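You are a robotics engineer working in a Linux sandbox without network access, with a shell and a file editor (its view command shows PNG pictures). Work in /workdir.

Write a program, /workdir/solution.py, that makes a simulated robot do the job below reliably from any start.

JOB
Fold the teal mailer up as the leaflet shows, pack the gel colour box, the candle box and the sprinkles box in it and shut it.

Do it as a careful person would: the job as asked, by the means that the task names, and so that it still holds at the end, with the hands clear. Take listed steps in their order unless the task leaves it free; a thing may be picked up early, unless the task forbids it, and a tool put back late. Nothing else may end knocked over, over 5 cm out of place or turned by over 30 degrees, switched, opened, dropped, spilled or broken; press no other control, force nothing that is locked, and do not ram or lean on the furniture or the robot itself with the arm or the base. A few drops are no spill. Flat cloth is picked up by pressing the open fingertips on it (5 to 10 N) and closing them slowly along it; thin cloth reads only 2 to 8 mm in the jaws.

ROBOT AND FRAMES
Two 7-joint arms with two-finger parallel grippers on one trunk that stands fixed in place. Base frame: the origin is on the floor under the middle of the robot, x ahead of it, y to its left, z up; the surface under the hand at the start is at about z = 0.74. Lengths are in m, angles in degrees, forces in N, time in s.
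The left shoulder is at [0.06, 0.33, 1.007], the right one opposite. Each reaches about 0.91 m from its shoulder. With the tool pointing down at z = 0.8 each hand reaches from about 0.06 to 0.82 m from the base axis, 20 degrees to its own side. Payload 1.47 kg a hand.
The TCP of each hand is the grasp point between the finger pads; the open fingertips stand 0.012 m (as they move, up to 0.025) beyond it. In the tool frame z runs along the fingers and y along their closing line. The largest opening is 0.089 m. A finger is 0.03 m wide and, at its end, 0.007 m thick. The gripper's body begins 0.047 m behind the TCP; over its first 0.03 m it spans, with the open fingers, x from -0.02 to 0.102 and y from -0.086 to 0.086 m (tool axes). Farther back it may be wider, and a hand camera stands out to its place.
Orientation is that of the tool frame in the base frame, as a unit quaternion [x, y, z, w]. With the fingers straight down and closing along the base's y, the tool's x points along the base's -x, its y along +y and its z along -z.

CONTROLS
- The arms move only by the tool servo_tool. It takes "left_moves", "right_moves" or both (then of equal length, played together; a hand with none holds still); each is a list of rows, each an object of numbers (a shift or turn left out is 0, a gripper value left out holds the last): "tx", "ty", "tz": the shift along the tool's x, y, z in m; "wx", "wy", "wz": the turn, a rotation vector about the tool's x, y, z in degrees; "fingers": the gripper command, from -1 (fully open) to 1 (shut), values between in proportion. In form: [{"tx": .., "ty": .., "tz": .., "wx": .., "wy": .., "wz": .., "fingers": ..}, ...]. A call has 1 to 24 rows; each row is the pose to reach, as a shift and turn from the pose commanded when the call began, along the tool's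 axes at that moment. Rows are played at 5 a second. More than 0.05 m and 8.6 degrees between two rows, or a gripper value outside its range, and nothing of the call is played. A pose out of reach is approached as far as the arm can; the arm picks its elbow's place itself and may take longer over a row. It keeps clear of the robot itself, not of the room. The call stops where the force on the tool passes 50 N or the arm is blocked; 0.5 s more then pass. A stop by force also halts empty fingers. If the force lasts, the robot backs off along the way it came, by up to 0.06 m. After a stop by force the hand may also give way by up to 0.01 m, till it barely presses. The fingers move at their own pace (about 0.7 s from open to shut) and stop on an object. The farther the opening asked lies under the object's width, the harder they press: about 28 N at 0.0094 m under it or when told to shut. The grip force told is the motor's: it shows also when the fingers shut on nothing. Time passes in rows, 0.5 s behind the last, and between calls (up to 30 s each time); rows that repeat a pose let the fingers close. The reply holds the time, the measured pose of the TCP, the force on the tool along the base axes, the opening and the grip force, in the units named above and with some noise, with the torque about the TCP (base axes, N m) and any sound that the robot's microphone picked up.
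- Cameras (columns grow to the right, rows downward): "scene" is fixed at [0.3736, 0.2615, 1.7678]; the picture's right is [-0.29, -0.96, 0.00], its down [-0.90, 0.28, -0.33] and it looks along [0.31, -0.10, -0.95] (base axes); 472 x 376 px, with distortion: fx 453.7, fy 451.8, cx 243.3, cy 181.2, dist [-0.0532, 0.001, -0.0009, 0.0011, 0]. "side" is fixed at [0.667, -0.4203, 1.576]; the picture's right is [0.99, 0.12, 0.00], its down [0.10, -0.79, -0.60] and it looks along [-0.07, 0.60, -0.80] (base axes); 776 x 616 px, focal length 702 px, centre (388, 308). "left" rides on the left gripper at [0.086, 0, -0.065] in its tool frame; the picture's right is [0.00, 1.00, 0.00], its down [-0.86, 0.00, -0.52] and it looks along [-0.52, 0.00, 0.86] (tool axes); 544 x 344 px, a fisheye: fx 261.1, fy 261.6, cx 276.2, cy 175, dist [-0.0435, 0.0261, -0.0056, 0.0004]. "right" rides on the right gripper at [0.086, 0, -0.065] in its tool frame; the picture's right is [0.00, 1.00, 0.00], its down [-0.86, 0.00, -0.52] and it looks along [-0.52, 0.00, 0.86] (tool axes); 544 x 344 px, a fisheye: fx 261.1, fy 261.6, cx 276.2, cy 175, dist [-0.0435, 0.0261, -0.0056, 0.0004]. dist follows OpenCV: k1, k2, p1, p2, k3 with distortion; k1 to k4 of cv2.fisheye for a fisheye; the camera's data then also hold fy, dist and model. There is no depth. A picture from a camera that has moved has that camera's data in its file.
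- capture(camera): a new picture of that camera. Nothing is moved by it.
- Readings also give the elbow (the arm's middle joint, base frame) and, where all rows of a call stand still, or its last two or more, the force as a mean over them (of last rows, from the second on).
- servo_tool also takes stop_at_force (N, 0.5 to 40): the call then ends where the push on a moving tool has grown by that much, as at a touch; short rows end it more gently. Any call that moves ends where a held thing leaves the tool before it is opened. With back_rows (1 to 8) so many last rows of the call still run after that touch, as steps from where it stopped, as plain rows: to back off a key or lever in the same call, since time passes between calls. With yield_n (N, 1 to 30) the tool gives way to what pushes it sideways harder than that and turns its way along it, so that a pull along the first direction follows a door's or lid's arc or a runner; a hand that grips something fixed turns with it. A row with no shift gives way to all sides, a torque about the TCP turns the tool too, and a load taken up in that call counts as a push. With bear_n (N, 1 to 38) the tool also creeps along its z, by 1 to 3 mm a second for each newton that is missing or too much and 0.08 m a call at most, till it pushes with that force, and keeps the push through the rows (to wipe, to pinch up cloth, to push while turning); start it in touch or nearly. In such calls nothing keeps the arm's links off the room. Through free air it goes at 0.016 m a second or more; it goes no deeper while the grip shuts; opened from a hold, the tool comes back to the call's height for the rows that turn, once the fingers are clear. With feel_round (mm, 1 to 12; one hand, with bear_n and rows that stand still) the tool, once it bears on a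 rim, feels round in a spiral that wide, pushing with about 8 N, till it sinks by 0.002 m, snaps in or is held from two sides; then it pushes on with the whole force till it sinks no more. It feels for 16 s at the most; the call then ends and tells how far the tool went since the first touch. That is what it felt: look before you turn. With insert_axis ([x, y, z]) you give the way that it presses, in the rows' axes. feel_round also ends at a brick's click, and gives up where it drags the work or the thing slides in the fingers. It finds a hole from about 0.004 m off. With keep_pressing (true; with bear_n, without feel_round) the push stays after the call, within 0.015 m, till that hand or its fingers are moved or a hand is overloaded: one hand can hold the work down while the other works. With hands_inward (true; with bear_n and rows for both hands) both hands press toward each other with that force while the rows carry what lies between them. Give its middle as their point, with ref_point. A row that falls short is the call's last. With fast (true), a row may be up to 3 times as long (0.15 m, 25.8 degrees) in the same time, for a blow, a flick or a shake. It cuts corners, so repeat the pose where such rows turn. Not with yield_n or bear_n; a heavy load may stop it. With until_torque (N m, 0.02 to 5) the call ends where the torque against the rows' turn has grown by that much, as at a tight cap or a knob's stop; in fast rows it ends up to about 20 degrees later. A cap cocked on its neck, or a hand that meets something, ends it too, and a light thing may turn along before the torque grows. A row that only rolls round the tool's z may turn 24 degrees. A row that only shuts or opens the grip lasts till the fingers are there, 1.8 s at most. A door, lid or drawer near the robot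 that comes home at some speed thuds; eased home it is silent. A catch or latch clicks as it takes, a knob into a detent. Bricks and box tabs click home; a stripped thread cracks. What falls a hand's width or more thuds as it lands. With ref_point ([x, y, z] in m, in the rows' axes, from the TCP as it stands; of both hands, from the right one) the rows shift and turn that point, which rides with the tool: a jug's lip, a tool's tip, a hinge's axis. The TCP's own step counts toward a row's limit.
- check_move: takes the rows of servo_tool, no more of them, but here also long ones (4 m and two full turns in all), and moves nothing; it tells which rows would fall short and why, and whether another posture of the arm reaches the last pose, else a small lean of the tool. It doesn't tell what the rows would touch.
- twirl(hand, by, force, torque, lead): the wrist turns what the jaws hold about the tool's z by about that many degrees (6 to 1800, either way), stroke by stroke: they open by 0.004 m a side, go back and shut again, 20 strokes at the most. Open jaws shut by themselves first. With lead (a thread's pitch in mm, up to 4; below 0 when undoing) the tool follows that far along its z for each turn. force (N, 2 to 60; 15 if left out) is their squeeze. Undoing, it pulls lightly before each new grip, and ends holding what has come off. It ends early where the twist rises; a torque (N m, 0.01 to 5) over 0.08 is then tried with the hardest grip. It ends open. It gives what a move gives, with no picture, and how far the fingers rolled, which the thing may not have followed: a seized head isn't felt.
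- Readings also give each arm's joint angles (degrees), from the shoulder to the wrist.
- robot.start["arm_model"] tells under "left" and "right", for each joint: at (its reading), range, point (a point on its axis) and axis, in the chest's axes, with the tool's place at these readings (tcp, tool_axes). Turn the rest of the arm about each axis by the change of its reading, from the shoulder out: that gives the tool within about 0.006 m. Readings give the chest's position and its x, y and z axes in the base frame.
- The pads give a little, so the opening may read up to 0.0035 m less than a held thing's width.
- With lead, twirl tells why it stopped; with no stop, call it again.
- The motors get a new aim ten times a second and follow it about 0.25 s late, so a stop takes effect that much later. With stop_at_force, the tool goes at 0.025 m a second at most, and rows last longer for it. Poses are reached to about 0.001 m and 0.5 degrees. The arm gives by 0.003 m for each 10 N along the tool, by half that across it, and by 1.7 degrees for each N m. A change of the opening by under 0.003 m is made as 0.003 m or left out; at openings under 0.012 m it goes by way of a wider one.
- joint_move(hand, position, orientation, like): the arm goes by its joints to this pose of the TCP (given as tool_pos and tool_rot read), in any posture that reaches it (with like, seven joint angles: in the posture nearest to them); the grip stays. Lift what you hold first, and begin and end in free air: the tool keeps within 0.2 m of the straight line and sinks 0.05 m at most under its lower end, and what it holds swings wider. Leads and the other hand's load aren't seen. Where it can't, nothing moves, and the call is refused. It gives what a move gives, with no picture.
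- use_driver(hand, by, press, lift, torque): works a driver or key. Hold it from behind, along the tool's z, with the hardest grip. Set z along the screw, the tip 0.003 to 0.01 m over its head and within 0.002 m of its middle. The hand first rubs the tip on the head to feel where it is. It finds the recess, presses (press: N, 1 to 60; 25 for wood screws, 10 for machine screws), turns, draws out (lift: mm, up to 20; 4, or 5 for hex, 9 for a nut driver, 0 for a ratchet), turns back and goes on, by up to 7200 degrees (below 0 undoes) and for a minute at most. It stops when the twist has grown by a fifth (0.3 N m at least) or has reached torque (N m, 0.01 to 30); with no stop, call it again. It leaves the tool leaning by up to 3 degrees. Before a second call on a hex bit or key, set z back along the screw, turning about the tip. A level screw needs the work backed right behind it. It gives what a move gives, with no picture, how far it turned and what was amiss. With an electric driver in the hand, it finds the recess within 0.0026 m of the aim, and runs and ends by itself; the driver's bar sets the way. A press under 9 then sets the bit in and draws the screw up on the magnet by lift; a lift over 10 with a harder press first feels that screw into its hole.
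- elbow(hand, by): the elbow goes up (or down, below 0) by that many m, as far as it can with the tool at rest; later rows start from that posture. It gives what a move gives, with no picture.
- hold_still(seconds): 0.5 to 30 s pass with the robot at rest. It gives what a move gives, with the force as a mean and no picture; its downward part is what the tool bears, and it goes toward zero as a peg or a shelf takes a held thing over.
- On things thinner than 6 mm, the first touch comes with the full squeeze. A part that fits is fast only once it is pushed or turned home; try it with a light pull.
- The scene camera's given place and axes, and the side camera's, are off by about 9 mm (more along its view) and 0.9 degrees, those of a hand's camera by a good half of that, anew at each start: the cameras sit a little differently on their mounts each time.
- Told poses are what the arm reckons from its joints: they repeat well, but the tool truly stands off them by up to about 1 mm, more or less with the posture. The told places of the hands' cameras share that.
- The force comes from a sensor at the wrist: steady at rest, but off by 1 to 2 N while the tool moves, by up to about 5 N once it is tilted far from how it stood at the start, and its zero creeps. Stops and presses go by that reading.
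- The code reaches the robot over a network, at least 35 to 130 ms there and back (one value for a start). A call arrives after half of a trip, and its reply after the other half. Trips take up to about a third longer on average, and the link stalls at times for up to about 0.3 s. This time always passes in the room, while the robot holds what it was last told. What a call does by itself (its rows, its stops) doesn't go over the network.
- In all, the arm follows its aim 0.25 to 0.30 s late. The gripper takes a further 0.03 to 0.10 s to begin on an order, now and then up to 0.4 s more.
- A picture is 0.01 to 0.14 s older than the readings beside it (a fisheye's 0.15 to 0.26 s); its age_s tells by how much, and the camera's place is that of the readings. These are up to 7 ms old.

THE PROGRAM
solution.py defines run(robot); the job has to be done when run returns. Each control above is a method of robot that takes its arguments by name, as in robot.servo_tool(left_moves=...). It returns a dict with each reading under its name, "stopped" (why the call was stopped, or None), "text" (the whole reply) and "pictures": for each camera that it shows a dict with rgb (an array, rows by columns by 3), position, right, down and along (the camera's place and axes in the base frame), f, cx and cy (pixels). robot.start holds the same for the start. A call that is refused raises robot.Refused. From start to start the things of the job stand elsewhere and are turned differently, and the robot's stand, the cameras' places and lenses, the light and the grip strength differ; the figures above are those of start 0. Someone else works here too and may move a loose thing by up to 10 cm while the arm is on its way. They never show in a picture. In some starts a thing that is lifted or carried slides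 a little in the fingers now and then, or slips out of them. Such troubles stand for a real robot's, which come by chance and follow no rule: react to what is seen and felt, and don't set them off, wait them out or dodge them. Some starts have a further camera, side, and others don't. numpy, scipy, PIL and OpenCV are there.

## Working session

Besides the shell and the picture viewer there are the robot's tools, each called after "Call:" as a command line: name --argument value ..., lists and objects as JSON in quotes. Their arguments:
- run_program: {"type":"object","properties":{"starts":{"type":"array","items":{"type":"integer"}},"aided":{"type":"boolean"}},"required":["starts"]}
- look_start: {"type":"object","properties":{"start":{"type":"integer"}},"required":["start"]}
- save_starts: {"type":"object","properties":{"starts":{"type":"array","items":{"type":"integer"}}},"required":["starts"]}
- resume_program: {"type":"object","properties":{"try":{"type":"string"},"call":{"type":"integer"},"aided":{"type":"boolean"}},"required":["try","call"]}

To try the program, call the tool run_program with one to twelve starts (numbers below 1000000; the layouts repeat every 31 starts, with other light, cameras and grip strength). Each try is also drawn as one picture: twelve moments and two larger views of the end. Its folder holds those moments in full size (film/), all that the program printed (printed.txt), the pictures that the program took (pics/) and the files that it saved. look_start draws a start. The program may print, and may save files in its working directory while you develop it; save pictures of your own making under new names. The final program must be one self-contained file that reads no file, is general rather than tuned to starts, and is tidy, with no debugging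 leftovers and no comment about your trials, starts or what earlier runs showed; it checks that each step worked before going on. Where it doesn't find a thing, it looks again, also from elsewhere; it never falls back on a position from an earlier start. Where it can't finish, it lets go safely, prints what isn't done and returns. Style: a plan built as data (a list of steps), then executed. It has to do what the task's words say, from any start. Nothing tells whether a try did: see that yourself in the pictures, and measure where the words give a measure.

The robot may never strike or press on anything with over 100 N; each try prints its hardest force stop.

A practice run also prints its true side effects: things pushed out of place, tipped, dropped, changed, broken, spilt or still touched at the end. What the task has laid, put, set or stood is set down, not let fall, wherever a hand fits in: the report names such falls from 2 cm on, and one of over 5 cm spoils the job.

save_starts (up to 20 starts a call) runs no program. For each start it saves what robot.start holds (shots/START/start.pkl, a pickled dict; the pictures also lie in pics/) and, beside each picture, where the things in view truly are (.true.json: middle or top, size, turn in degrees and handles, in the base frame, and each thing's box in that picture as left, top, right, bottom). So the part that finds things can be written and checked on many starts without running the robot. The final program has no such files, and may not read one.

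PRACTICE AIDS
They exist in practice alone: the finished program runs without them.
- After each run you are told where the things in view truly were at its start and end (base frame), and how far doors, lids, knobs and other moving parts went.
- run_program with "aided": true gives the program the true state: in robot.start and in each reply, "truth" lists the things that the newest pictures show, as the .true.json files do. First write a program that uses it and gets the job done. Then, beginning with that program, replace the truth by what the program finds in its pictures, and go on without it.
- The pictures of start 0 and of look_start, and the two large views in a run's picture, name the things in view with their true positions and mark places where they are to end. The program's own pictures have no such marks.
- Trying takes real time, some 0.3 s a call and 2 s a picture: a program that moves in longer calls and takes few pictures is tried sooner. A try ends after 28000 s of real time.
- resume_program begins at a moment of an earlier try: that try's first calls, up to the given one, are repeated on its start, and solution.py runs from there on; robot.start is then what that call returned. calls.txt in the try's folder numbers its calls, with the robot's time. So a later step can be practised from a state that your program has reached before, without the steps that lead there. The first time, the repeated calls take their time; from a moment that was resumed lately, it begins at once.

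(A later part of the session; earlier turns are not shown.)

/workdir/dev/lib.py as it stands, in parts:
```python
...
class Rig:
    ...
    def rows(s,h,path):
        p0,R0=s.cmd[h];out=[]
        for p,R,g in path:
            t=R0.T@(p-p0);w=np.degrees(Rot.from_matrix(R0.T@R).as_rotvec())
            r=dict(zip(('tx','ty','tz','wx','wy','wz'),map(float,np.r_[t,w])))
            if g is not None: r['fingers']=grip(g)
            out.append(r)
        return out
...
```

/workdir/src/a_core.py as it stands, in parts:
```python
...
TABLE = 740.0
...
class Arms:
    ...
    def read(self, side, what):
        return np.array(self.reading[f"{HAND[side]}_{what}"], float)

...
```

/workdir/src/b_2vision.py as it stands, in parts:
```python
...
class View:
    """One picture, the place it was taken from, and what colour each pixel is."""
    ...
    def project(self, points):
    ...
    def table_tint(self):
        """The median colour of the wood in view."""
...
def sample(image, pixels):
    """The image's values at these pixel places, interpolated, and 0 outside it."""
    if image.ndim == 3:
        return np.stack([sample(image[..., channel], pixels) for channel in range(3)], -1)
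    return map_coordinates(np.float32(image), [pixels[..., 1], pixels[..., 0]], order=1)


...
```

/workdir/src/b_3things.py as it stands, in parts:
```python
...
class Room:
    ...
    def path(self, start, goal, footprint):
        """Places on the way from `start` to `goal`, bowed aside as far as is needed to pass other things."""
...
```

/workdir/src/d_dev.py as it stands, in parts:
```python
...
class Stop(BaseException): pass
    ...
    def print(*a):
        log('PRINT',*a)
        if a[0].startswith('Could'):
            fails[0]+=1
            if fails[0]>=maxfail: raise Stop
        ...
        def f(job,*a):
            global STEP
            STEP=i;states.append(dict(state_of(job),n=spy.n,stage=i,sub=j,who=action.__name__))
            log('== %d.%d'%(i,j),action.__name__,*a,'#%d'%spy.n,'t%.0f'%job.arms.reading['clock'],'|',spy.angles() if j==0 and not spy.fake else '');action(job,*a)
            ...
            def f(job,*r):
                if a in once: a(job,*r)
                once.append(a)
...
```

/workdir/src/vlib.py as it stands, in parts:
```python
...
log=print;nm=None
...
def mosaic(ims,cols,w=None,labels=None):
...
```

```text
truly, parts that move: teal mailer front wall turns from 90 (shut) to 0 (open) degrees: 0 at the start, 0 to 134.8 on the way, 89.2 at the end; teal mailer left front ear turns from 90 (shut) to 0 (open) degrees: -0 at the start, -1.1 to 155.4 on the way, 89.6 at the end; teal mailer right front ear turns from 90 (shut) to 0 (open) degrees: -0 at the start, -1.1 to 159 on the way, 89.6 at the end; teal mailer left outer wall turns from 90 (shut) to 0 (open) degrees: 0 at the start, 0 to 90.4 on the way, 89.6 at the end; teal mailer left wall top turns from 90 (shut) to 0 (open) degrees: 0 at the start, -0.2 to 90.1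 on the way, 88.1 at the end; teal mailer right inner wall turns from 90 (shut) to 0 (open) degrees: 0 at the start, 0 to 130.9 on the way, 96.9 at the end; teal mailer right wall top turns from 90 (shut) to 0 (open) degrees: 0 at the start, 0 to 88.3 on the way, 82.4 at the end; teal mailer left inner wall turns from 90 (shut) to 0 (open) degrees: 0 at the start, 0 to 129.5 on the way, 91.3 at the end
Could not raise the back wall: the fold ('wall', 1) stands at only 56 degrees
Could not raise the front wall: the mailer does not stay in place
The mailer is folded, packed and shut.

start 1048: the program ran to its end; ended at 674 s after 419 calls; force stops 0; side effects: none; picture: runs/071_start1048/film.png
truly, at the start (base frame, m): teal mailer middle [0.498, 0.151, 0.741], turned -57.0 degrees; gel colour box middle [0.537, -0.277, 0.757], turned -96.0 degrees; teal mailer inside top [0.501, 0.153, 0.743], turned -57.0 degrees; candle box middle [0.354, -0.251, 0.757], turned -95.0 degrees; sprinkles box middle [0.446, -0.264, 0.758], turned -102.0 degrees; black slate board middle [0.446, -0.264, 0.744], turned -98.0 degrees; teal mailer front wall middle [0.414, 0.096, 0.741], turned to 0.0 degrees (shut 90.0, open 0.0); teal mailer left front ear middle [0.341, 0.209, 0.741], turned to -0.0 degrees (shut 90.0, open 0.0); teal mailer left outer wall middle [0.42, 0.27, 0.741], turned to 0.0 degrees (shut 90.0, open 0.0); teal mailer left wall top middle [0.399, 0.301, 0.741], turned to 0.0 degrees (shut 90.0, open 0.0); teal mailer back wall middle [0.582, 0.207, 0.741], turned to -0.0 degrees (shut 90.0, open 0.0); teal mailer left back ear middle [0.507, 0.319, 0.741], turned to 0.0 degrees (shut 90.0, open 0.0); teal mailer left inner wall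 middle [0.379, 0.332, 0.741], turned to 0.0 degrees (shut 90.0, open 0.0); teal mailer right front ear middle [0.489, -0.016, 0.741], turned to -0.0 degrees (shut 90.0, open 0.0); teal mailer right outer wall middle [0.576, 0.032, 0.741], turned to 0.0 degrees (shut 90.0, open 0.0); teal mailer right wall top middle [0.597, 0.001, 0.741], turned to 0.0 degrees (shut 90.0, open 0.0)
truly, at the end (base frame, m): teal mailer middle [0.481, 0.129, 0.741], turned -91.0 degrees; gel colour box middle [0.486, 0.188, 0.752], turned -1.0 degrees; teal mailer inside top [0.485, 0.129, 0.743], turned -91.0 degrees; candle box middle [0.486, 0.065, 0.752], turned -2.0 degrees; sprinkles box middle [0.482, 0.126, 0.753], turned -2.0 degrees; teal mailer left wall top middle [0.484, 0.235, 0.81], turned to 86.8 degrees (shut 90.0, open 0.0); teal mailer left outer wall middle [0.484, 0.238, 0.776], turned to 89.6 degrees (shut 90.0, open 0.0); teal mailer left inner wall middle [0.484, 0.231, 0.776], turned to 92.5 degrees (shut 90.0, open 0.0); teal mailer left lid wing middle [0.484, 0.226, 0.782], turned to 90.0 degrees (shut 90.0, open 0.0); teal mailer left back ear middle [0.52, 0.234, 0.774], turned to 89.6 degrees (shut 90.0, open 0.0); teal mailer left front ear middle [0.447, 0.235, 0.775], turned to 89.6 degrees (shut 90.0, open 0.0); teal mailer lid middle [0.482, 0.129, 0.807], turned to 90.7 degrees (shut 90.0, open 0.0); teal mailer back wall middle [0.547, 0.128, 0.776], turned to 91.1 degrees (shut 90.0, open 0.0); teal mailer tuck flap middle [0.417, 0.131, 0.775], turned to 88.9 degrees (shut 90.0, open 0.0); teal mailer front wall middle [0.414, 0.131, 0.775], turned to 89.2 degrees (shut 90.0, open 0.0); teal mailer right wall top middle [0.479, 0.024, 0.81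], turned to 86.2 degrees (shut 90.0, open 0.0)
truly, parts that move: teal mailer front wall turns from 90 (shut) to 0 (open) degrees: 0 at the start, 0 to 135.1 on the way, 89.2 at the end; teal mailer left front ear turns from 90 (shut) to 0 (open) degrees: -0 at the start, -1.6 to 155.4 on the way, 89.6 at the end; teal mailer left outer wall turns from 90 (shut) to 0 (open) degrees: 0 at the start, 0 to 90.4 on the way, 89.6 at the end; teal mailer left wall top turns from 90 (shut) to 0 (open) degrees: 0 at the start, -4.8 to 88.6 on the way, 86.8 at the end; teal mailer back wall turns from 90 (shut) to 0 (open) degrees: -0 at the start, -1.6 to 124.8 on the way, 91.1 at the end; teal mailer left back ear turns from 90 (shut) to 0 (open) degrees: 0 at the start, -2 to 160.6 on the way, 89.6 at the end; teal mailer left inner wall turns from 90 (shut) to 0 (open) degrees: 0 at the start, 0 to 137.1 on the way, 92.5 at the end; teal mailer right front ear turns from 90 (shut) to 0 (open) degrees: -0 at the start, -1.6 to 157.8 on the way, 89.6 at the end
The mailer is folded, packed and shut.
```

```bash
cd /workdir; ls runs/071_start1042/pics | head -20; cat src/vlib.py | head -60; cat src/mk src/rs src/lg; ls src
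```

```text
000_left.json
000_left.png
000_right.json
000_right.png
000_scene.json
000_scene.png
000_side.json
000_side.png
003_scene.json
003_scene.png
004_left.json
004_left.png
005_right.json
005_right.png
009_scene.json
009_scene.png
010_left.json
010_left.png
011_right.json
011_right.png
import pickle,json,glob,sys,os,time
for f in ['a_core.py']+sorted(glob.glob('/workdir/src/b_*.py'))+['c_job.py']: exec(compile(open(os.path.join('/workdir/src',f)).read(),f,'exec'))
exec(open('/workdir/src/e_truth.py').read())
np.set_printoptions(precision=1,suppress=True,linewidth=200)
log=print;nm=None
def shot(s):
    st=pickle.load(open(f'/workdir/shots/{s}/start.pkl','rb'));T={}
    for f in glob.glob(f'/workdir/shots/{s}/pics/*.true.json'):
        for t in json.load(open(f))['things']: T[t['name']]=dict(t,seen=0)
    return st,T
class TT:
    def __init__(s,T): s.T=T
def mosaic(ims,cols,w=None,labels=None):
    out=[]
    for i,im in enumerate(ims):
        im=np.ascontiguousarray(np.uint8(np.clip(im,0,255))[...,::-1])
        if w:
            h=int(w*ims[0].shape[0]/ims[0].shape[1]);s=min(w/im.shape[1],h/im.shape[0]);r=cv2.resize(im,None,fx=s,fy=s,interpolation=cv2.INTER_AREA)[:h,:w];im=np.zeros((h,w,3),np.uint8);im[:r.shape[0],:r.shape[1]]=r
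        if labels: cv2.putText(im,str(labels[i]),(3,12),0,.4,(0,0,255),1)
        out.append(im)
    while len(out)%cols: out.append(out[0]*0)
    cv2.imwrite('/workdir/v/a.png',np.vstack([np.hstack(out[i:i+cols]) for i in range(0,len(out),cols)]))
def looks(run): return pickle.load(open(f'/workdir/runs/{run}/looks.pkl','rb'))
def nm(n): return n if isinstance(n,str) else n[0]+''.join({-1:'-',1:'+'}[v] for v in n[1:])
def overlay(v,frame,angles):
    im=np.ascontiguousarray(v.picture['rgb']).copy();px=v.project(SHAPE.place(frame,angles)[0])
    for i in range(len(PANELS)): cv2.polylines(im,[np.int32(np.clip(px[SHAPE.panel==i],-3000,3000)*8)],True,(255,0,255),1,cv2.LINE_AA,3)
    return im
def ferr(f,t): return np.r_[t.to_local(f.origin)[:2],wrap(f.yaw-t.yaw)]
def pic(run,n,name):
    p=json.load(open(f'/workdir/runs/{run}/pics/{n:03d}_{name}.json'));p['rgb']=cv2.imread(f'/workdir/runs/{run}/pics/{n:03d}_{name}.png')[...,::-1].copy();return p
def views_of(run,L):
    e=Eyes(None);e.mounts,e.tints=L['mounts'],L['tints']
    return e.develop([View(c,pic(run,L['n']-2+i,c)) for i,c in enumerate(Eyes.CAMERAS)])
def look_at(run,n):
    L=[l for l in looks(run) if l['n']==n][0];return L,views_of(run,L)
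def pic(run,n,name):
    d=f'/workdir/runs/{run}/';caps=[int(l.split()[0]) for l in open(d+'calls.txt') if 'capture' in l]
    fs=[f for f in sorted(glob.glob(d+'pics/*.png')) if '/000_' not in f];f=fs[caps.index(n)-len(caps)];assert name in f,f
    p=json.load(open(f[:-3]+'json'));p['rgb']=cv2.imread(f)[...,::-1].copy();return p
#!/bin/bash
# usage: mk "args of dev_run"
cd /workdir/src; cat a_core.py $(ls b_*.py 2>/dev/null) c_job.py ../dev/model0.py d_dev.py e_truth.py > ../solution.py; echo "def run(robot): dev_run(robot,$1)" >> ../solution.py
#!/usr/bin/env python3
# usage: rs rundir stage.sub[:occurrence] last [extra dev_run args]; prints the call to resume from
import sys,pickle,os,base64,zlib,numpy as np
run,at,last=sys.argv[1:4];extra=sys.argv[4:];at,_,occ=at.partition(':');i,j=map(int,at.split('.'))
states,room=pickle.load(open(f'/workdir/runs/{run}/states.pkl','rb'))
S=[s for s in states if (s['stage'],s['sub'])==(i,j)][int(occ or 0)]
room={k:np.int16(v) if isinstance(v,np.ndarray) and v.size>1000 else v for k,v in room.items()}
os.system(f'/workdir/src/mk "{i},{last},sub={j},offset={S["n"]},state=STATE,{",".join(extra)}"')
open('/workdir/solution.py','a').write('STATE=%r\n'%base64.b64encode(zlib.compress(pickle.dumps((S,room)))))
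print('resume from call',S['n'])
#!/bin/bash
# usage: lg dir from to
awk -v a=$2 -v b=$3 '/^#/{n=substr($1,2)+0} n>=a&&n<=b' /workdir/runs/$1/log.txt | sed 's/  */ /g' | cut -c1-${4:-170}
a_core.py
b_1model.py
b_2vision.py
b_3things.py
b_4bench.py
c_job.py
clear.py
d_dev.py
dv
e_truth.py
edit.py
fake.py
jl
last
lg
mk
mos
rs
sm
sw
vlib.py
x.py
```

View /workdir/runs/071_start1042/film.png

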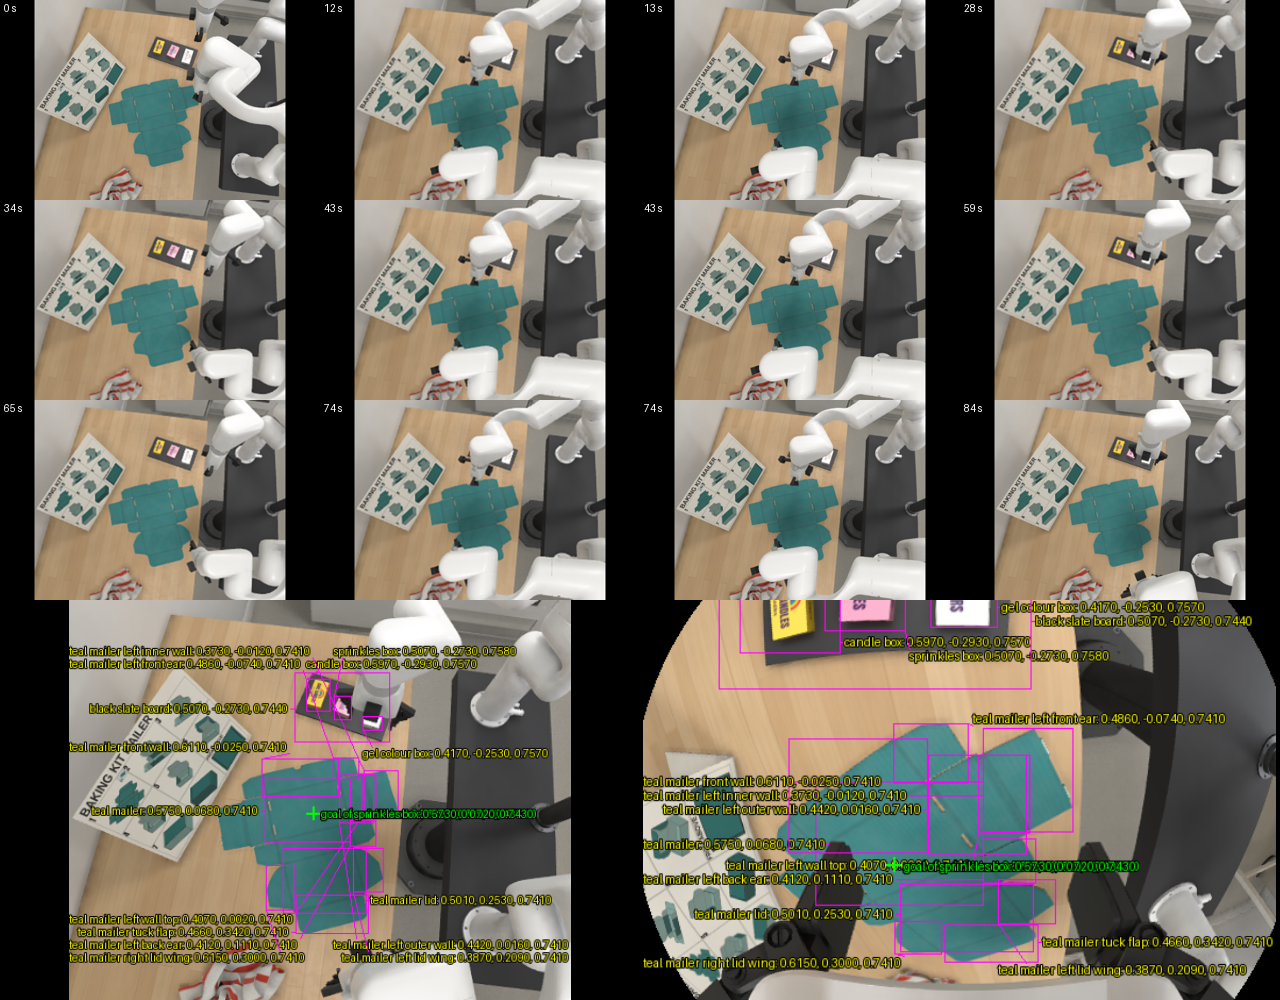

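View /workdir/runs/071_start1038/film.png

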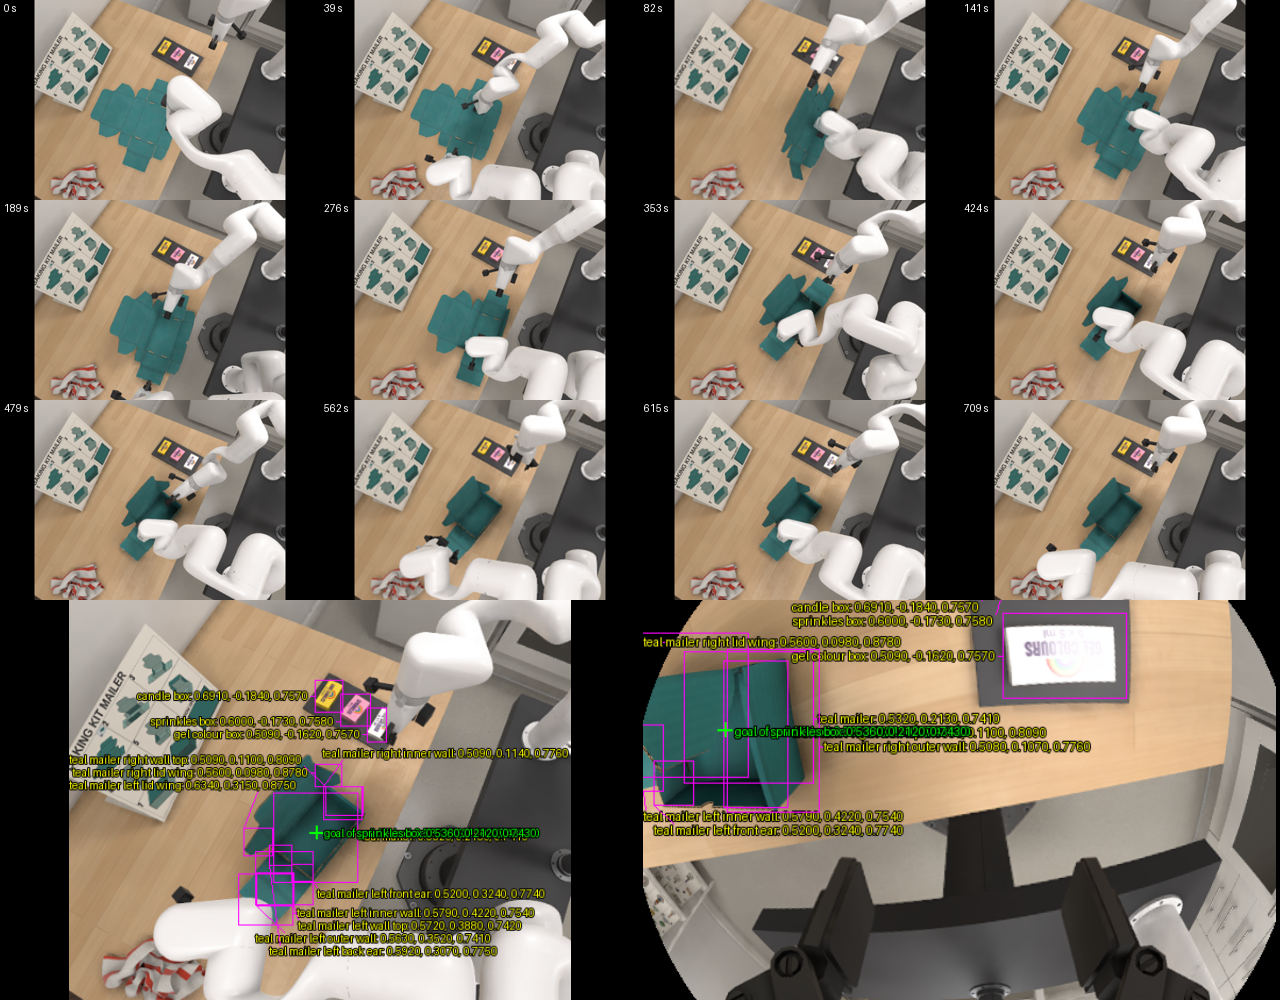

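```bash
cd /workdir/src; cat > /tmp/t.py <<'E'
exec(open('/workdir/src/vlib.py').read())
def load(f):
    p=json.load(open(f[:-3]+'json'));p['rgb']=cv2.imread(f)[...,::-1].copy();return p
def cnt(v):
    spots = np.stack(np.meshgrid(np.arange(380, 800, 6), np.arange(-400, 600, 6), [TABLE]), -1)
    colours = sample(v.rgb, v.project(spots)).reshape(-1, 3)
    red, green, blue = colours.T
    w=(red > 1.1 * green) & (green > 1.15 * blue) & (blue > 25)
    return (w&(red<253)).sum(),w.sum()
for d in sorted(glob.glob('/workdir/runs/071_*')+glob.glob('/workdir/runs/067_*')+glob.glob('/workdir/runs/070_*')):
    fs=[f for f in sorted(glob.glob(d+'/pics/*.png')) if '/000_' not in f][:9]
    vs=[View(f.split('_')[-1][:-4],load(f)) for f in fs]
    print(d[-4:],' '.join('%5d/%5d'%cnt(v) for v in vs))
    if d.endswith('1042'): mosaic([v.rgb for v in vs],3,450,[f[-13:] for f in fs])
E
python3 /tmp/t.py; cat ../runs/071_start1038/calls.txt | cut -c1-200 | sed -n 1,5p; cat d_dev.py
```

```text
1016  6161/ 6288  4127/ 4127  5423/ 5423  4389/ 4389  4847/ 5025  3680/ 3680  5749/ 5773  3599/ 5008  4625/ 4625
1017  6118/ 6120  4234/ 4234  5518/ 5522  3935/ 3937  4920/ 4920  3343/ 3892  5516/ 5516  4928/ 4928  5475/ 5547
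1018  6651/ 6651  3999/ 3999  4741/ 4741  4106/ 4106  5090/ 5090  2925/ 2927  5703/ 5703  4949/ 4949  4724/ 4724
1019  6080/ 6081  4098/ 4098  5449/ 5449  4817/ 4817  4436/ 4644  3751/ 3756  6042/ 6042  4753/ 4756  4832/ 4835
1020  6027/ 6029  4352/ 4352  5535/ 5540  3574/ 3590  4869/ 5130  3764/ 3768  5413/ 5413  4548/ 5470  5543/ 5546
1021  6660/ 6661  4268/ 4268  5787/ 5790  4524/ 4526  5069/ 5074  3922/ 3973  5963/ 5964  5193/ 5193  5087/ 5420
1022  5680/ 5685  4037/ 4037  5276/ 5279  3887/ 3890  4824/ 4824  3807/ 3807  4920/ 4920  4966/ 5045  4901/ 5030
1023  5887/ 5991  3661/ 3662  5347/ 5359  4542/ 4543  4897/ 4897  3884/ 3884  5590/ 5608  4961/ 5042  5597/ 5599
1024  6079/ 6080  2172/ 3282  5455/ 5459  4770/ 4770  1584/ 4035  3600/ 3600  5495/ 5496  2137/ 3382  4878/ 4951
1025  6003/ 6006  3623/ 3707  4960/ 4960  4180/ 4185  4692/ 5018  3557/ 3557  5558/ 5558  4657/ 4657  2844/ 4392
1026  5941/ 5945  4217/ 4217  5656/ 5656  4254/ 4254  5309/ 5312  3873/ 3873  5509/ 5509  5492/ 5493  5636/ 5639
1027  6839/ 6839  3985/ 3985  6030/ 6032  3600/ 3600  5080/ 5080  4178/ 4179  5770/ 5770  5632/ 5632  5497/ 5498
1016  6161/ 6288  4127/ 4127  5423/ 5423  4388/ 4388  4847/ 5023  3678/ 3678  5743/ 5767  3596/ 5011  4628/ 4628
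1017  6120/ 6122  4199/ 4199  5552/ 5556  3943/ 3945  4959/ 4959  3359/ 3932  5531/ 5531  5053/ 5053  5461/ 5537
1019  6082/ 6083  4056/ 4056  5447/ 5447  4822/ 4822  4514/ 4685  3741/ 3743  6041/ 6041  4797/ 4798  4887/ 4889
1028  6134/ 6136  4547/ 4547  3944/ 5401  5093/ 5096  3723/ 5084  3886/ 3941  5559/ 5564  5684/ 5684  5268/ 5273
1029  5317/ 5317  3830/ 3830  5552/ 5552  4661/ 4661  5219/ 5222  3387/ 3387  5058/ 5058  5030/ 5030  5046/ 5046
1030  6847/ 6847  3447/ 4151  6007/ 6016  5123/ 5123  5330/ 5330  4442/ 4442  6173/ 6173  5471/ 5511  5231/ 5235
1031  6239/ 6245  3600/ 3600  5537/ 5542  4820/ 4820  4824/ 4827  3802/ 3822  5594/ 5598  4656/ 4656  4996/ 5009
1032  5431/ 5431  4091/ 4091  6132/ 6134  3760/ 3760  2526/ 5125  4180/ 4180  4808/ 4808  3159/ 5548  5434/ 5437
1033  5352/ 5352  3786/ 3786  5038/ 5038  3396/ 3396  4842/ 4843  3548/ 3553  5152/ 5152  4600/ 4600  5193/ 5193
1034  5982/ 5989  3677/ 3677  5002/ 5041  4871/ 4874  4832/ 4839  3834/ 3836  5555/ 5558  5185/ 5196  4985/ 5032
1035  6119/ 6119  3795/ 3847  5501/ 5501  4989/ 4989  4919/ 4933  3467/ 3670  6080/ 6080  2762/ 4871  4652/ 4657
1036  6262/ 6295  2865/ 4280  5226/ 5926  5092/ 5093  1367/ 4238  4061/ 4063  5308/ 5339  1156/ 3250  5371/ 5376
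1037  5929/ 5929  3420/ 3430  4852/ 4852  4902/ 4902  4840/ 4840  3434/ 3434  5901/ 5901  4658/ 4658  4982/ 4982
1038  6606/ 6606  4520/ 4520  3122/ 5429  5423/ 5423  5183/ 5183  2817/ 4150  5812/ 5812  5801/ 5802  1970/ 4518
1039  6417/ 6419  4110/ 4110  5659/ 5843  5259/ 5259  4916/ 4916  3987/ 3992  6164/ 6166  5169/ 5169  5348/ 5350
1040  6534/ 6534  4468/ 4468  5336/ 5342  5116/ 5116  5166/ 5166  4012/ 4013  5830/ 5830  5269/ 5269  4510/ 5214
1041  6548/ 6548   933/ 4337  6514/ 6518  4929/ 4929   844/ 3735  4612/ 4612  6300/ 6300  1554/ 5849  5598/ 5601
1042  5505/ 5505  3062/ 3062    32/   32  3356/ 3356  4616/ 4624    14/   14  5059/ 5059  4543/ 4565     4/    4
1043  6296/ 6296  4376/ 4376  6146/ 6149  4056/ 4056  4731/ 4731  3955/ 3955  5216/ 5216  5846/ 5846  5607/ 5608
1044  4193/ 4193  4099/ 4099  5206/ 5553  4066/ 4066  4918/ 4918  3930/ 3942  4413/ 4413  2600/ 3885  4850/ 5447
1045  6600/ 6642  3990/ 3990  5987/ 5988  5183/ 5183  5035/ 5035  3790/ 4045  5992/ 5992  4824/ 4824  5442/ 5442
1046  5744/ 5784  3277/ 3277  4883/ 5621  4919/ 4919  4641/ 4641  4074/ 4075  5407/ 5440  4524/ 4524  3924/ 5449
1047  6273/ 6273  4016/ 4016  5043/ 5043  4269/ 4269  4930/ 4930  3848/ 3848  5425/ 5425  4949/ 4949  4655/ 4656
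1048  6501/ 6501  4071/ 4100  5643/ 5643  5389/ 5389  5210/ 5210  3882/ 3882  5826/ 5826  3071/ 5447  5561/ 5561
1 2.2 s joint_move
2 4.1 s joint_move
3 4.4 s capture
4 4.5 s capture
5 4.5 s capture

# ================================================================= DEV HARNESS
import pickle
LOG=open('log.txt','w')
def log(*a):
    LOG.write(' '.join(map(str,a))+'\n');LOG.flush()
np.set_printoptions(precision=1,suppress=True,linewidth=200)
class Spy:
    def __init__(s,robot):
        s.r=robot;s.Refused=robot.Refused;s.start=dict(robot.start);s.T={};s.n=0;s.data=[];s.looks=[];s.fake=type(robot).__name__=='Fake';s.job=None
        s.resumed='arm_model' not in s.start or s.start.get('clock',0)>0
        s.take(s.start)
    def take(s,r):
        for t in r.get('truth') or []: s.T[t['name']]=dict(t,seen=s.n)
    def angles(s,r=None):
        ts=r.get('truth') or [] if r else s.T.values()
        return ' '.join('%s=%.0f'%(''.join(w[0] for w in t['name'].split()[2:]),t['now']) for t in sorted(ts,key=lambda t:t['name']) if abs(t.get('now',0))>1.5)
    def note(s,r,kind):
        import sys
        s.n+=1;s.take(r);f=sys._getframe(2);who=[]
        while f and len(who)<1:
            if f.f_code.co_name not in('move','travel','picture','go','wait','feel'): who.append('%s:%d'%(f.f_code.co_name,f.f_lineno-f.f_code.co_firstlineno))
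            f=f.f_back
        m=s.T.get('teal mailer',{})
        if 'clock' in r and 'left_force' in r:
            M=s.job.frame.R if s.job and s.job.frame else np.eye(3)
            F=lambda h:'%.0f,%.0f,%.0f'%tuple(np.round(M.T@r[h+'_force'])+0.)
            extra=[l for l in r['text'].split('\n') if 'short' in l or 'stopped' in l or 'heard' in l or 'click' in l]
            a=s.angles(r);old=getattr(s,'olda',{});new=dict(x.split('=') for x in a.split())
            for t in r.get('truth') or []:
                if 'now' in t: new.setdefault(''.join(w[0] for w in t['name'].split()[2:]),'0')
            for t in r.get('truth') or []:
                if t['name'] in ITEMS or 'board' in t['name']: new[t['name'][:3]]='%d,%d,%d/%d/%d'%(*[round(v*500)*2 for v in t['centre']],t['yaw'],t['tilt'])
            ch=' '.join('%s=%s'%kv for kv in new.items() if old.get(kv[0],'0')!=kv[1]);old.update(new);s.olda=old
            mm='m%s,%s,%s/%d/%d'%(*[int(v*1000) for v in m['centre']],m['yaw'],m['tilt']) if m else ''
            log('#%d t%.0f'%(s.n,r['clock']),kind+who[0],mm if mm!=getattr(s,'oldm','') else '',ch,'L',F('left'),'R',F('right'),*[e[:230] for e in extra]);s.oldm=mm
        s.data.append((s.n,who[0],{k:v for k,v in r.items() if k not in('pictures',)},{k:tuple(v) for k,v in s.job.arms.aim.items()} if s.job else None))
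        return r
    def servo_tool(s,**k): return s.note(s.r.servo_tool(**k),'')
    def hold_still(s,**k): return s.note(s.r.hold_still(**k),'W ')
    def joint_move(s,**k):
        try: return s.note(s.r.joint_move(**k),'J ')
        except s.Refused as e: s.n+=1;log('#%d refused'%s.n,k['hand'],e);raise
    def elbow(s,**k):
        q=s.job.arms.reading[k['hand']+'_joint angles']
        try: r=s.note(s.r.elbow(**k),'E ');log('note elbow',k['hand'],*np.int32(q),'->',*np.int32(r[k['hand']+'_joint angles']),r['stopped'] or '');return r
        except s.Refused as e: s.n+=1;log('#%d refused'%s.n,k['hand'],e);raise
    def capture(s,**k): return s.note(s.r.capture(**k),'P ')
    def check_move(s,**k): s.n+=1;return s.r.check_move(**k)
_chain=Chain.__init__
def _init(self,start,hand): _chain(self,start if 'arm_model' in start and not start.get('clock') else START0,hand)
Chain.__init__=_init

def state_of(job):
    return dict(frame=job.frame and (*job.frame.origin[:2],job.frame.yaw),angles=dict(job.angles),locked=set(job.locked),holder=job.holder,mounts=dict(job.eyes.mounts),tints=dict(job.eyes.tints),
        aim={k:tuple(v) for k,v in job.arms.aim.items()},zero=dict(job.arms.zero),extra={k:v for k,v in vars(job).items() if isinstance(v,(int,float,bool,str))})
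def nm(n): return n if isinstance(n,str) else n[0][:2]+''.join({-1:'-',1:'+'}[v] for v in n[1:])
class Stop(BaseException): pass
_run=run
def dev_run(robot,first=0,last=None,offset=0,state=None,sub=0,maxfail=4):
    global require,print,STEP,PLAN,locate,track,SPY
    import sys,time as _t,base64,zlib
    SPY=spy=Spy(robot);spy.n=offset;states=[];fails=[0]
    def print(*a):
        log('PRINT',*a)
        if a[0].startswith('Could'):
            fails[0]+=1
            if fails[0]>=maxfail: raise Stop
    if spy.fake: require=lambda c,m:None
    init=Job.__init__
    def job_init(job,r):
        init(job,r);spy.job=job
        if state:
            S,room=pickle.loads(zlib.decompress(base64.b64decode(state)))
            job.frame=Frame(*S['frame']);job.angles,job.locked,job.holder=S['angles'],S['locked'],S['holder'];job.eyes.mounts,job.eyes.tints=S['mounts'],S['tints']
            job.arms.aim={k:Pose(*v) for k,v in S['aim'].items()};job.arms.zero=S['zero'];vars(job).update(S['extra'])
            job.room=Room.__new__(Room);vars(job.room).update(room)
        if spy.fake: fake_setup(job,spy)
    Job.__init__=job_init
    look=Job.look;_track=track;shares=[]
    def track(*a):
        r=_track(*a);shares.append(r[0]);return r
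    def logged_look(job,*changed):
        S=state_of(job);t0=_t.process_time();shares.clear();f=sys._getframe(1)
        while f.f_code.co_name in('confirm','approach','pin','clamp'): f=f.f_back
        try: return look(job,*changed)
        finally:
            spy.looks.append(dict(S,n=spy.n,who=f.f_code.co_name,changed=changed,T=dict(spy.T),after=state_of(job)))
            txt='look #%d %s ag %s %.1fs'%(spy.n,f.f_code.co_name,'/'.join('%.2f'%x for x in shares),_t.process_time()-t0)
            if 'teal mailer' in spy.T:
                tf,ta=true_frame(spy),true_angles(spy)
                log(txt,'err %.1f,%.1f,%.1f'%(*tf.to_local(job.frame.origin)[:2],wrap(job.frame.yaw-tf.yaw)),*['%s=%.0f(%.0f)'%(nm(k),job.angles.get(k,0),v) for k,v in ta.items() if k in changed or abs(job.angles.get(k,0)-v)>6 and k not in job.locked])
            else: log(txt,'at %.0f,%.0f,%.0f'%(*job.frame.origin[:2],job.frame.yaw),*['%s=%.0f'%(nm(k),v) for k,v in job.angles.items() if k in changed or abs(S['angles'].get(k,0)-v)>5])
    if not spy.fake:
        Job.look=logged_look
        _locate=locate
        def locate(view,item,foot,*a):
            r=_locate(view,item,foot,*a);name=[k for k,v in ITEMS.items() if v==item][0];t=spy.T.get(name)
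            log('look #%d'%spy.n,view.name,name[:3],'foot',foot,r and '%.0f,%.0f,%.0f'%(*r.origin[:2],r.yaw),'err %.1f,%.1f,%.1f'%(*(r.origin[:2]-np.array(t['centre'][:2])*1000),wrap(r.yaw-t['yaw'],180)) if t and r else '')
            return r
    def wrapped(i,j,action):
        def f(job,*a):
            global STEP
            STEP=i;states.append(dict(state_of(job),n=spy.n,stage=i,sub=j,who=action.__name__))
            log('== %d.%d'%(i,j),action.__name__,*a,'#%d'%spy.n,'t%.0f'%job.arms.reading['clock'],'|',spy.angles() if j==0 and not spy.fake else '');action(job,*a)
        return f
    PLAN=[(name,[(wrapped(i,j,a),*r) for j,(a,*r) in enumerate(steps)]) for i,(name,steps) in enumerate(PLAN)][first:last]
    if sub:
        def skipping(a,once=[]):
            def f(job,*r):
                if a in once: a(job,*r)
                once.append(a)
            return f
        PLAN[0][1][:sub]=[(skipping(a),*r) for a,*r in PLAN[0][1][:sub]]
    try: _run(spy)
    except Stop: log('PRINT stopped by the harness')
    except Exception:
        import traceback;log('PRINT',traceback.format_exc())
        if spy.fake: raise
    if not spy.fake:
        spy.capture(camera='scene');log('== end',spy.angles());pickle.dump(spy.data,open('data.pkl','wb'));pickle.dump(spy.looks,open('looks.pkl','wb'))
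        pickle.dump((states,spy.job.room and vars(spy.job.room)),open('states.pkl','wb'))
```

View /workdir/v/a.png

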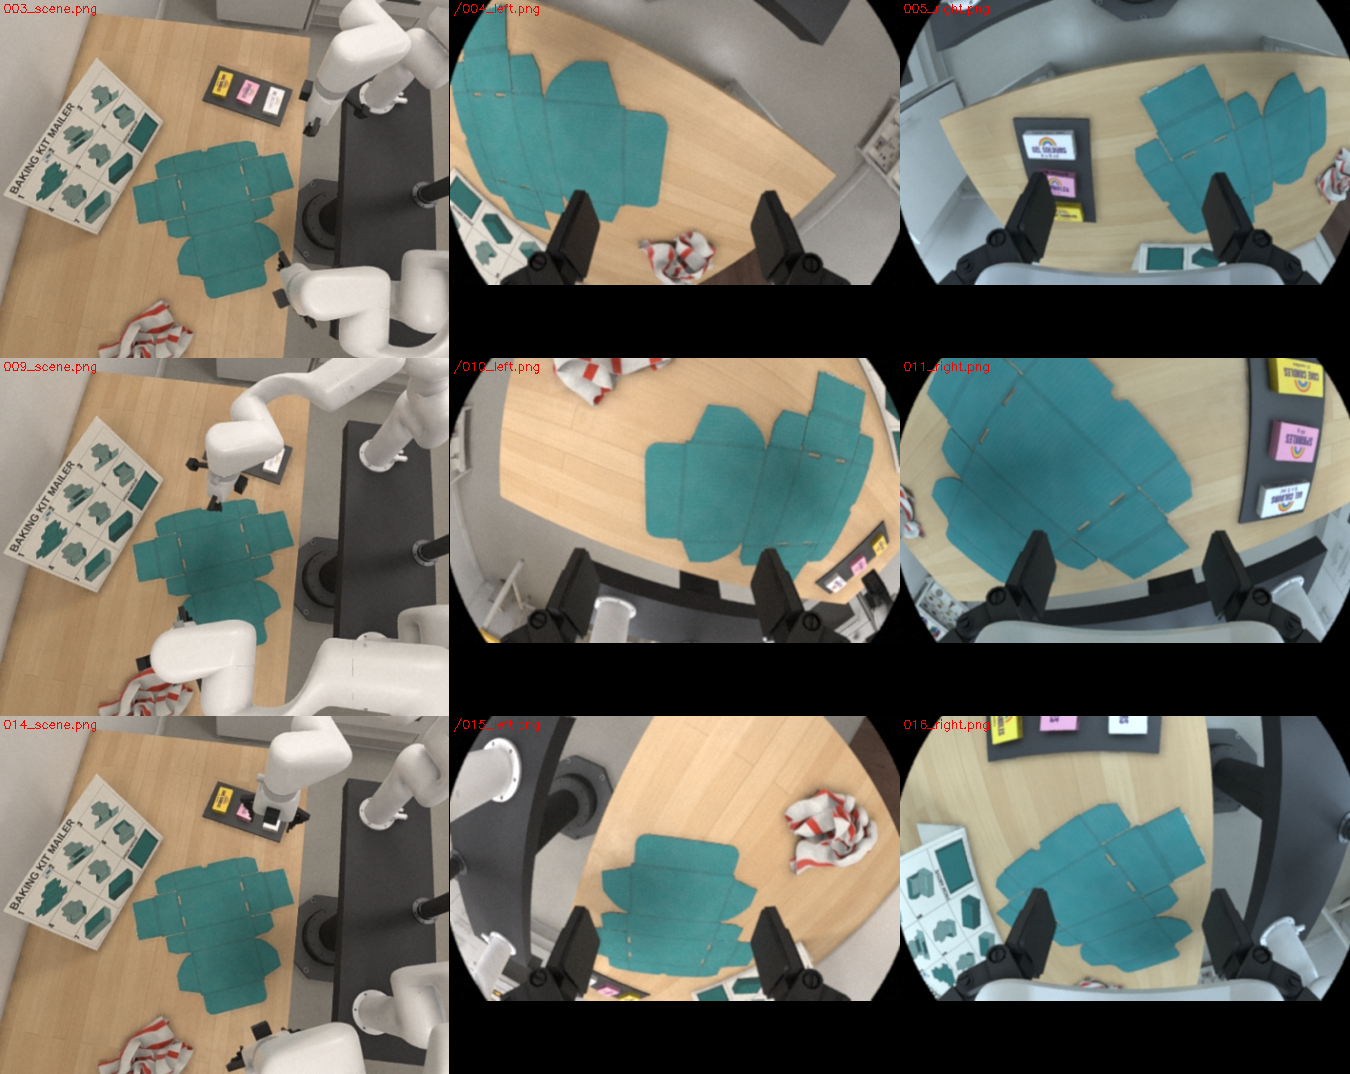

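```bash
cd /workdir/src; cat > /tmp/t.py <<'E'
exec(open('/workdir/src/vlib.py').read())
def load(f):
    p=json.load(open(f[:-3]+'json'));p['rgb']=cv2.imread(f)[...,::-1].copy();return p
def new(v):
    spots = np.stack(np.meshgrid(np.arange(380, 800, 6), np.arange(-400, 600, 6), [TABLE]), -1)
    colours = sample(v.rgb, v.project(spots)).reshape(-1, 3)
    colours = colours[colours.min(axis=1) > 25]
    warmth = np.log(colours[:,0]/colours[:,2])
    w=(np.abs(warmth-np.percentile(warmth,85))<0.2)
    wooden=w&(colours[:,0]<253)
    return np.median(colours[wooden],axis=0),wooden.sum(),w.mean()
seen=set();rows=[]
for d in sorted(glob.glob('/workdir/runs/*'))[::-1]:
    s=d.split('start')[-1]
    fs=[f for f in sorted(glob.glob(d+'/pics/*.png')) if '/000_' not in f][:9]
    if s in seen or [f.split('_')[-1][:-4] for f in fs]!=['scene','left','right']*3: continue
    if 'joint_move' not in open(d+'/calls.txt').readline() or int(os.path.basename(fs[0])[:3])>4: continue
    seen.add(s)
    for f in fs:
        v=View(f.split('_')[-1][:-4],load(f))
        try: o=v.table_tint()
        except Failed: o=np.full(3,np.nan)
        n,c,fr=new(v);rows.append((f[14:],*n,c,fr,np.abs(n-o).max()))
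A=np.array([r[1:] for r in rows]);print(len(seen),len(rows))
np.set_printoptions(precision=2)
for name,x in (('r/g',A[:,0]/A[:,1]),('g/b',A[:,1]/A[:,2]),('red',A[:,0]),('count',A[:,3]),('frac',A[:,4]),('diff',A[:,5])): print(name,np.nanpercentile(x,[0,1,5,50,95,99,100]))
for r in sorted(rows,key=lambda r:r[4])[:8]: print(r)
for r in rows:
    if '1042' in r[0] or r[-1]>4: print(r)
E
python3 /tmp/t.py
```

```text
94 846
r/g [1.05 1.11 1.15 1.21 1.25 1.29 1.46]
g/b [1.18 1.24 1.26 1.31 1.37 1.39 1.48]
red [124.17 161.6  174.91 207.57 238.48 243.99 248.38]
count [ 921.   1820.4  3305.25 5076.5  6408.75 6800.85 7151.  ]
frac [0.28 0.32 0.4  0.49 0.56 0.59 0.61]
diff [ 0.02  0.03  0.06  0.25  1.15  3.28 65.37]
('051_start63/pics/004_left.png', np.float32(217.68245), np.float32(180.98373), np.float32(132.37807), np.int64(921), np.float64(0.4597150724290674), np.float32(65.36822))
('071_start1041/pics/004_left.png', np.float32(226.88649), np.float32(186.73636), np.float32(138.03444), np.int64(927), np.float64(0.5350119904076739), np.float32(4.428467))
('071_start1041/pics/010_left.png', np.float32(227.51213), np.float32(192.97644), np.float32(144.28743), np.int64(969), np.float64(0.599067367794424), np.float32(1.7778168))
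('071_start1041/pics/016_left.png', np.float32(239.4403), np.float32(197.28513), np.float32(144.00467), np.int64(1058), np.float64(0.5514027316352897), np.float32(31.297516))
('046_start3/pics/004_left.png', np.float32(248.38269), np.float32(202.89223), np.float32(152.56433), np.int64(1415), np.float64(0.4786865671641791), np.float32(0.19720459))
('047_start10/pics/005_left.png', np.float32(245.72823), np.float32(197.75981), np.float32(147.65335), np.int64(1527), np.float64(0.43366005259383217), np.float32(0.27093506))
('070_start1036/pics/010_left.png', np.float32(245.52664), np.float32(201.8877), np.float32(152.4435), np.int64(1528), np.float64(0.5253014429729196), np.float32(1.076004))
('070_start1036/pics/016_left.png', np.float32(237.3592), np.float32(199.63272), np.float32(149.89897), np.int64(1550), np.float64(0.48823422108719444), np.float32(16.358719))
('071_start1042/pics/003_scene.png', np.float32(183.26471), np.float32(150.01443), np.float32(113.51364), np.int64(5352), np.float64(0.4780278670953912), np.float32(0.5567093))
('071_start1042/pics/004_left.png', np.float32(203.1041), np.float32(169.14598), np.float32(130.15993), np.int64(3277), np.float64(0.3933501380386508), np.float32(1.302414))
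('071_start1042/pics/005_right.png', np.float32(165.68382), np.float32(157.75612), np.float32(130.9757), np.int64(5287), np.float64(0.4815556972401858), np.float64(nan))
('071_start1042/pics/009_scene.png', np.float32(180.3868), np.float32(148.17467), np.float32(112.0318), np.int64(3365), np.float64(0.3009300661777857), np.float32(0.13224792))
('071_start1042/pics/010_left.png', np.float32(223.0445), np.float32(186.97449), np.float32(146.4147), np.int64(4687), np.float64(0.463646255811653), np.float32(0.27520752))
('071_start1042/pics/011_right.png', np.float32(182.19093), np.float32(174.15877), np.float32(147.71236), np.int64(3973), np.float64(0.44301962533452277), np.float64(nan))
('071_start1042/pics/014_scene.png', np.float32(182.44551), np.float32(149.45958), np.float32(112.656296), np.int64(4889), np.float64(0.43702511844104763), np.float32(0.577652))
('071_start1042/pics/015_left.png', np.float32(226.7768), np.float32(189.75531), np.float32(147.02727), np.int64(4654), np.float64(0.42562284051645755), np.float32(0.2801361))
('071_start1042/pics/016_right.png', np.float32(189.32103), np.float32(180.85004), np.float32(151.05624), np.int64(4343), np.float64(0.4172751729438893), np.float64(nan))
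('071_start1041/pics/004_left.png', np.float32(226.88649), np.float32(186.73636), np.float32(138.03444), np.int64(927), np.float64(0.5350119904076739), np.float32(4.428467))
('071_start1041/pics/016_left.png', np.float32(239.4403), np.float32(197.28513), np.float32(144.00467), np.int64(1058), np.float64(0.5514027316352897), np.float32(31.297516))
('070_start1036/pics/016_left.png', np.float32(237.3592), np.float32(199.63272), np.float32(149.89897), np.int64(1550), np.float64(0.48823422108719444), np.float32(16.358719))
('051_start71/pics/005_right.png', np.float32(247.121), np.float32(196.56796), np.float32(141.21469), np.int64(2485), np.float64(0.5186996287240786), np.float32(4.5228577))
('051_start71/pics/011_right.png', np.float32(224.29172), np.float32(180.02843), np.float32(131.28331), np.int64(1874), np.float64(0.4548720251459362), np.float32(5.0171814))
('051_start63/pics/004_left.png', np.float32(217.68245), np.float32(180.98373), np.float32(132.37807), np.int64(921), np.float64(0.4597150724290674), np.float32(65.36822))
('051_start63/pics/016_left.png', np.float32(241.32178), np.float32(196.21129), np.float32(140.99231), np.int64(1963), np.float64(0.4569798472439496), np.float32(7.6588745))
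```

```bash
cd /workdir/runs; cat 071_start1038/calls.txt | cut -c1-220 | awk 'length>28' | head -40; echo; cat 071_start1047/calls.txt | cut -c1-220 | awk 'length>28' | head
```

```text
(no output)
```

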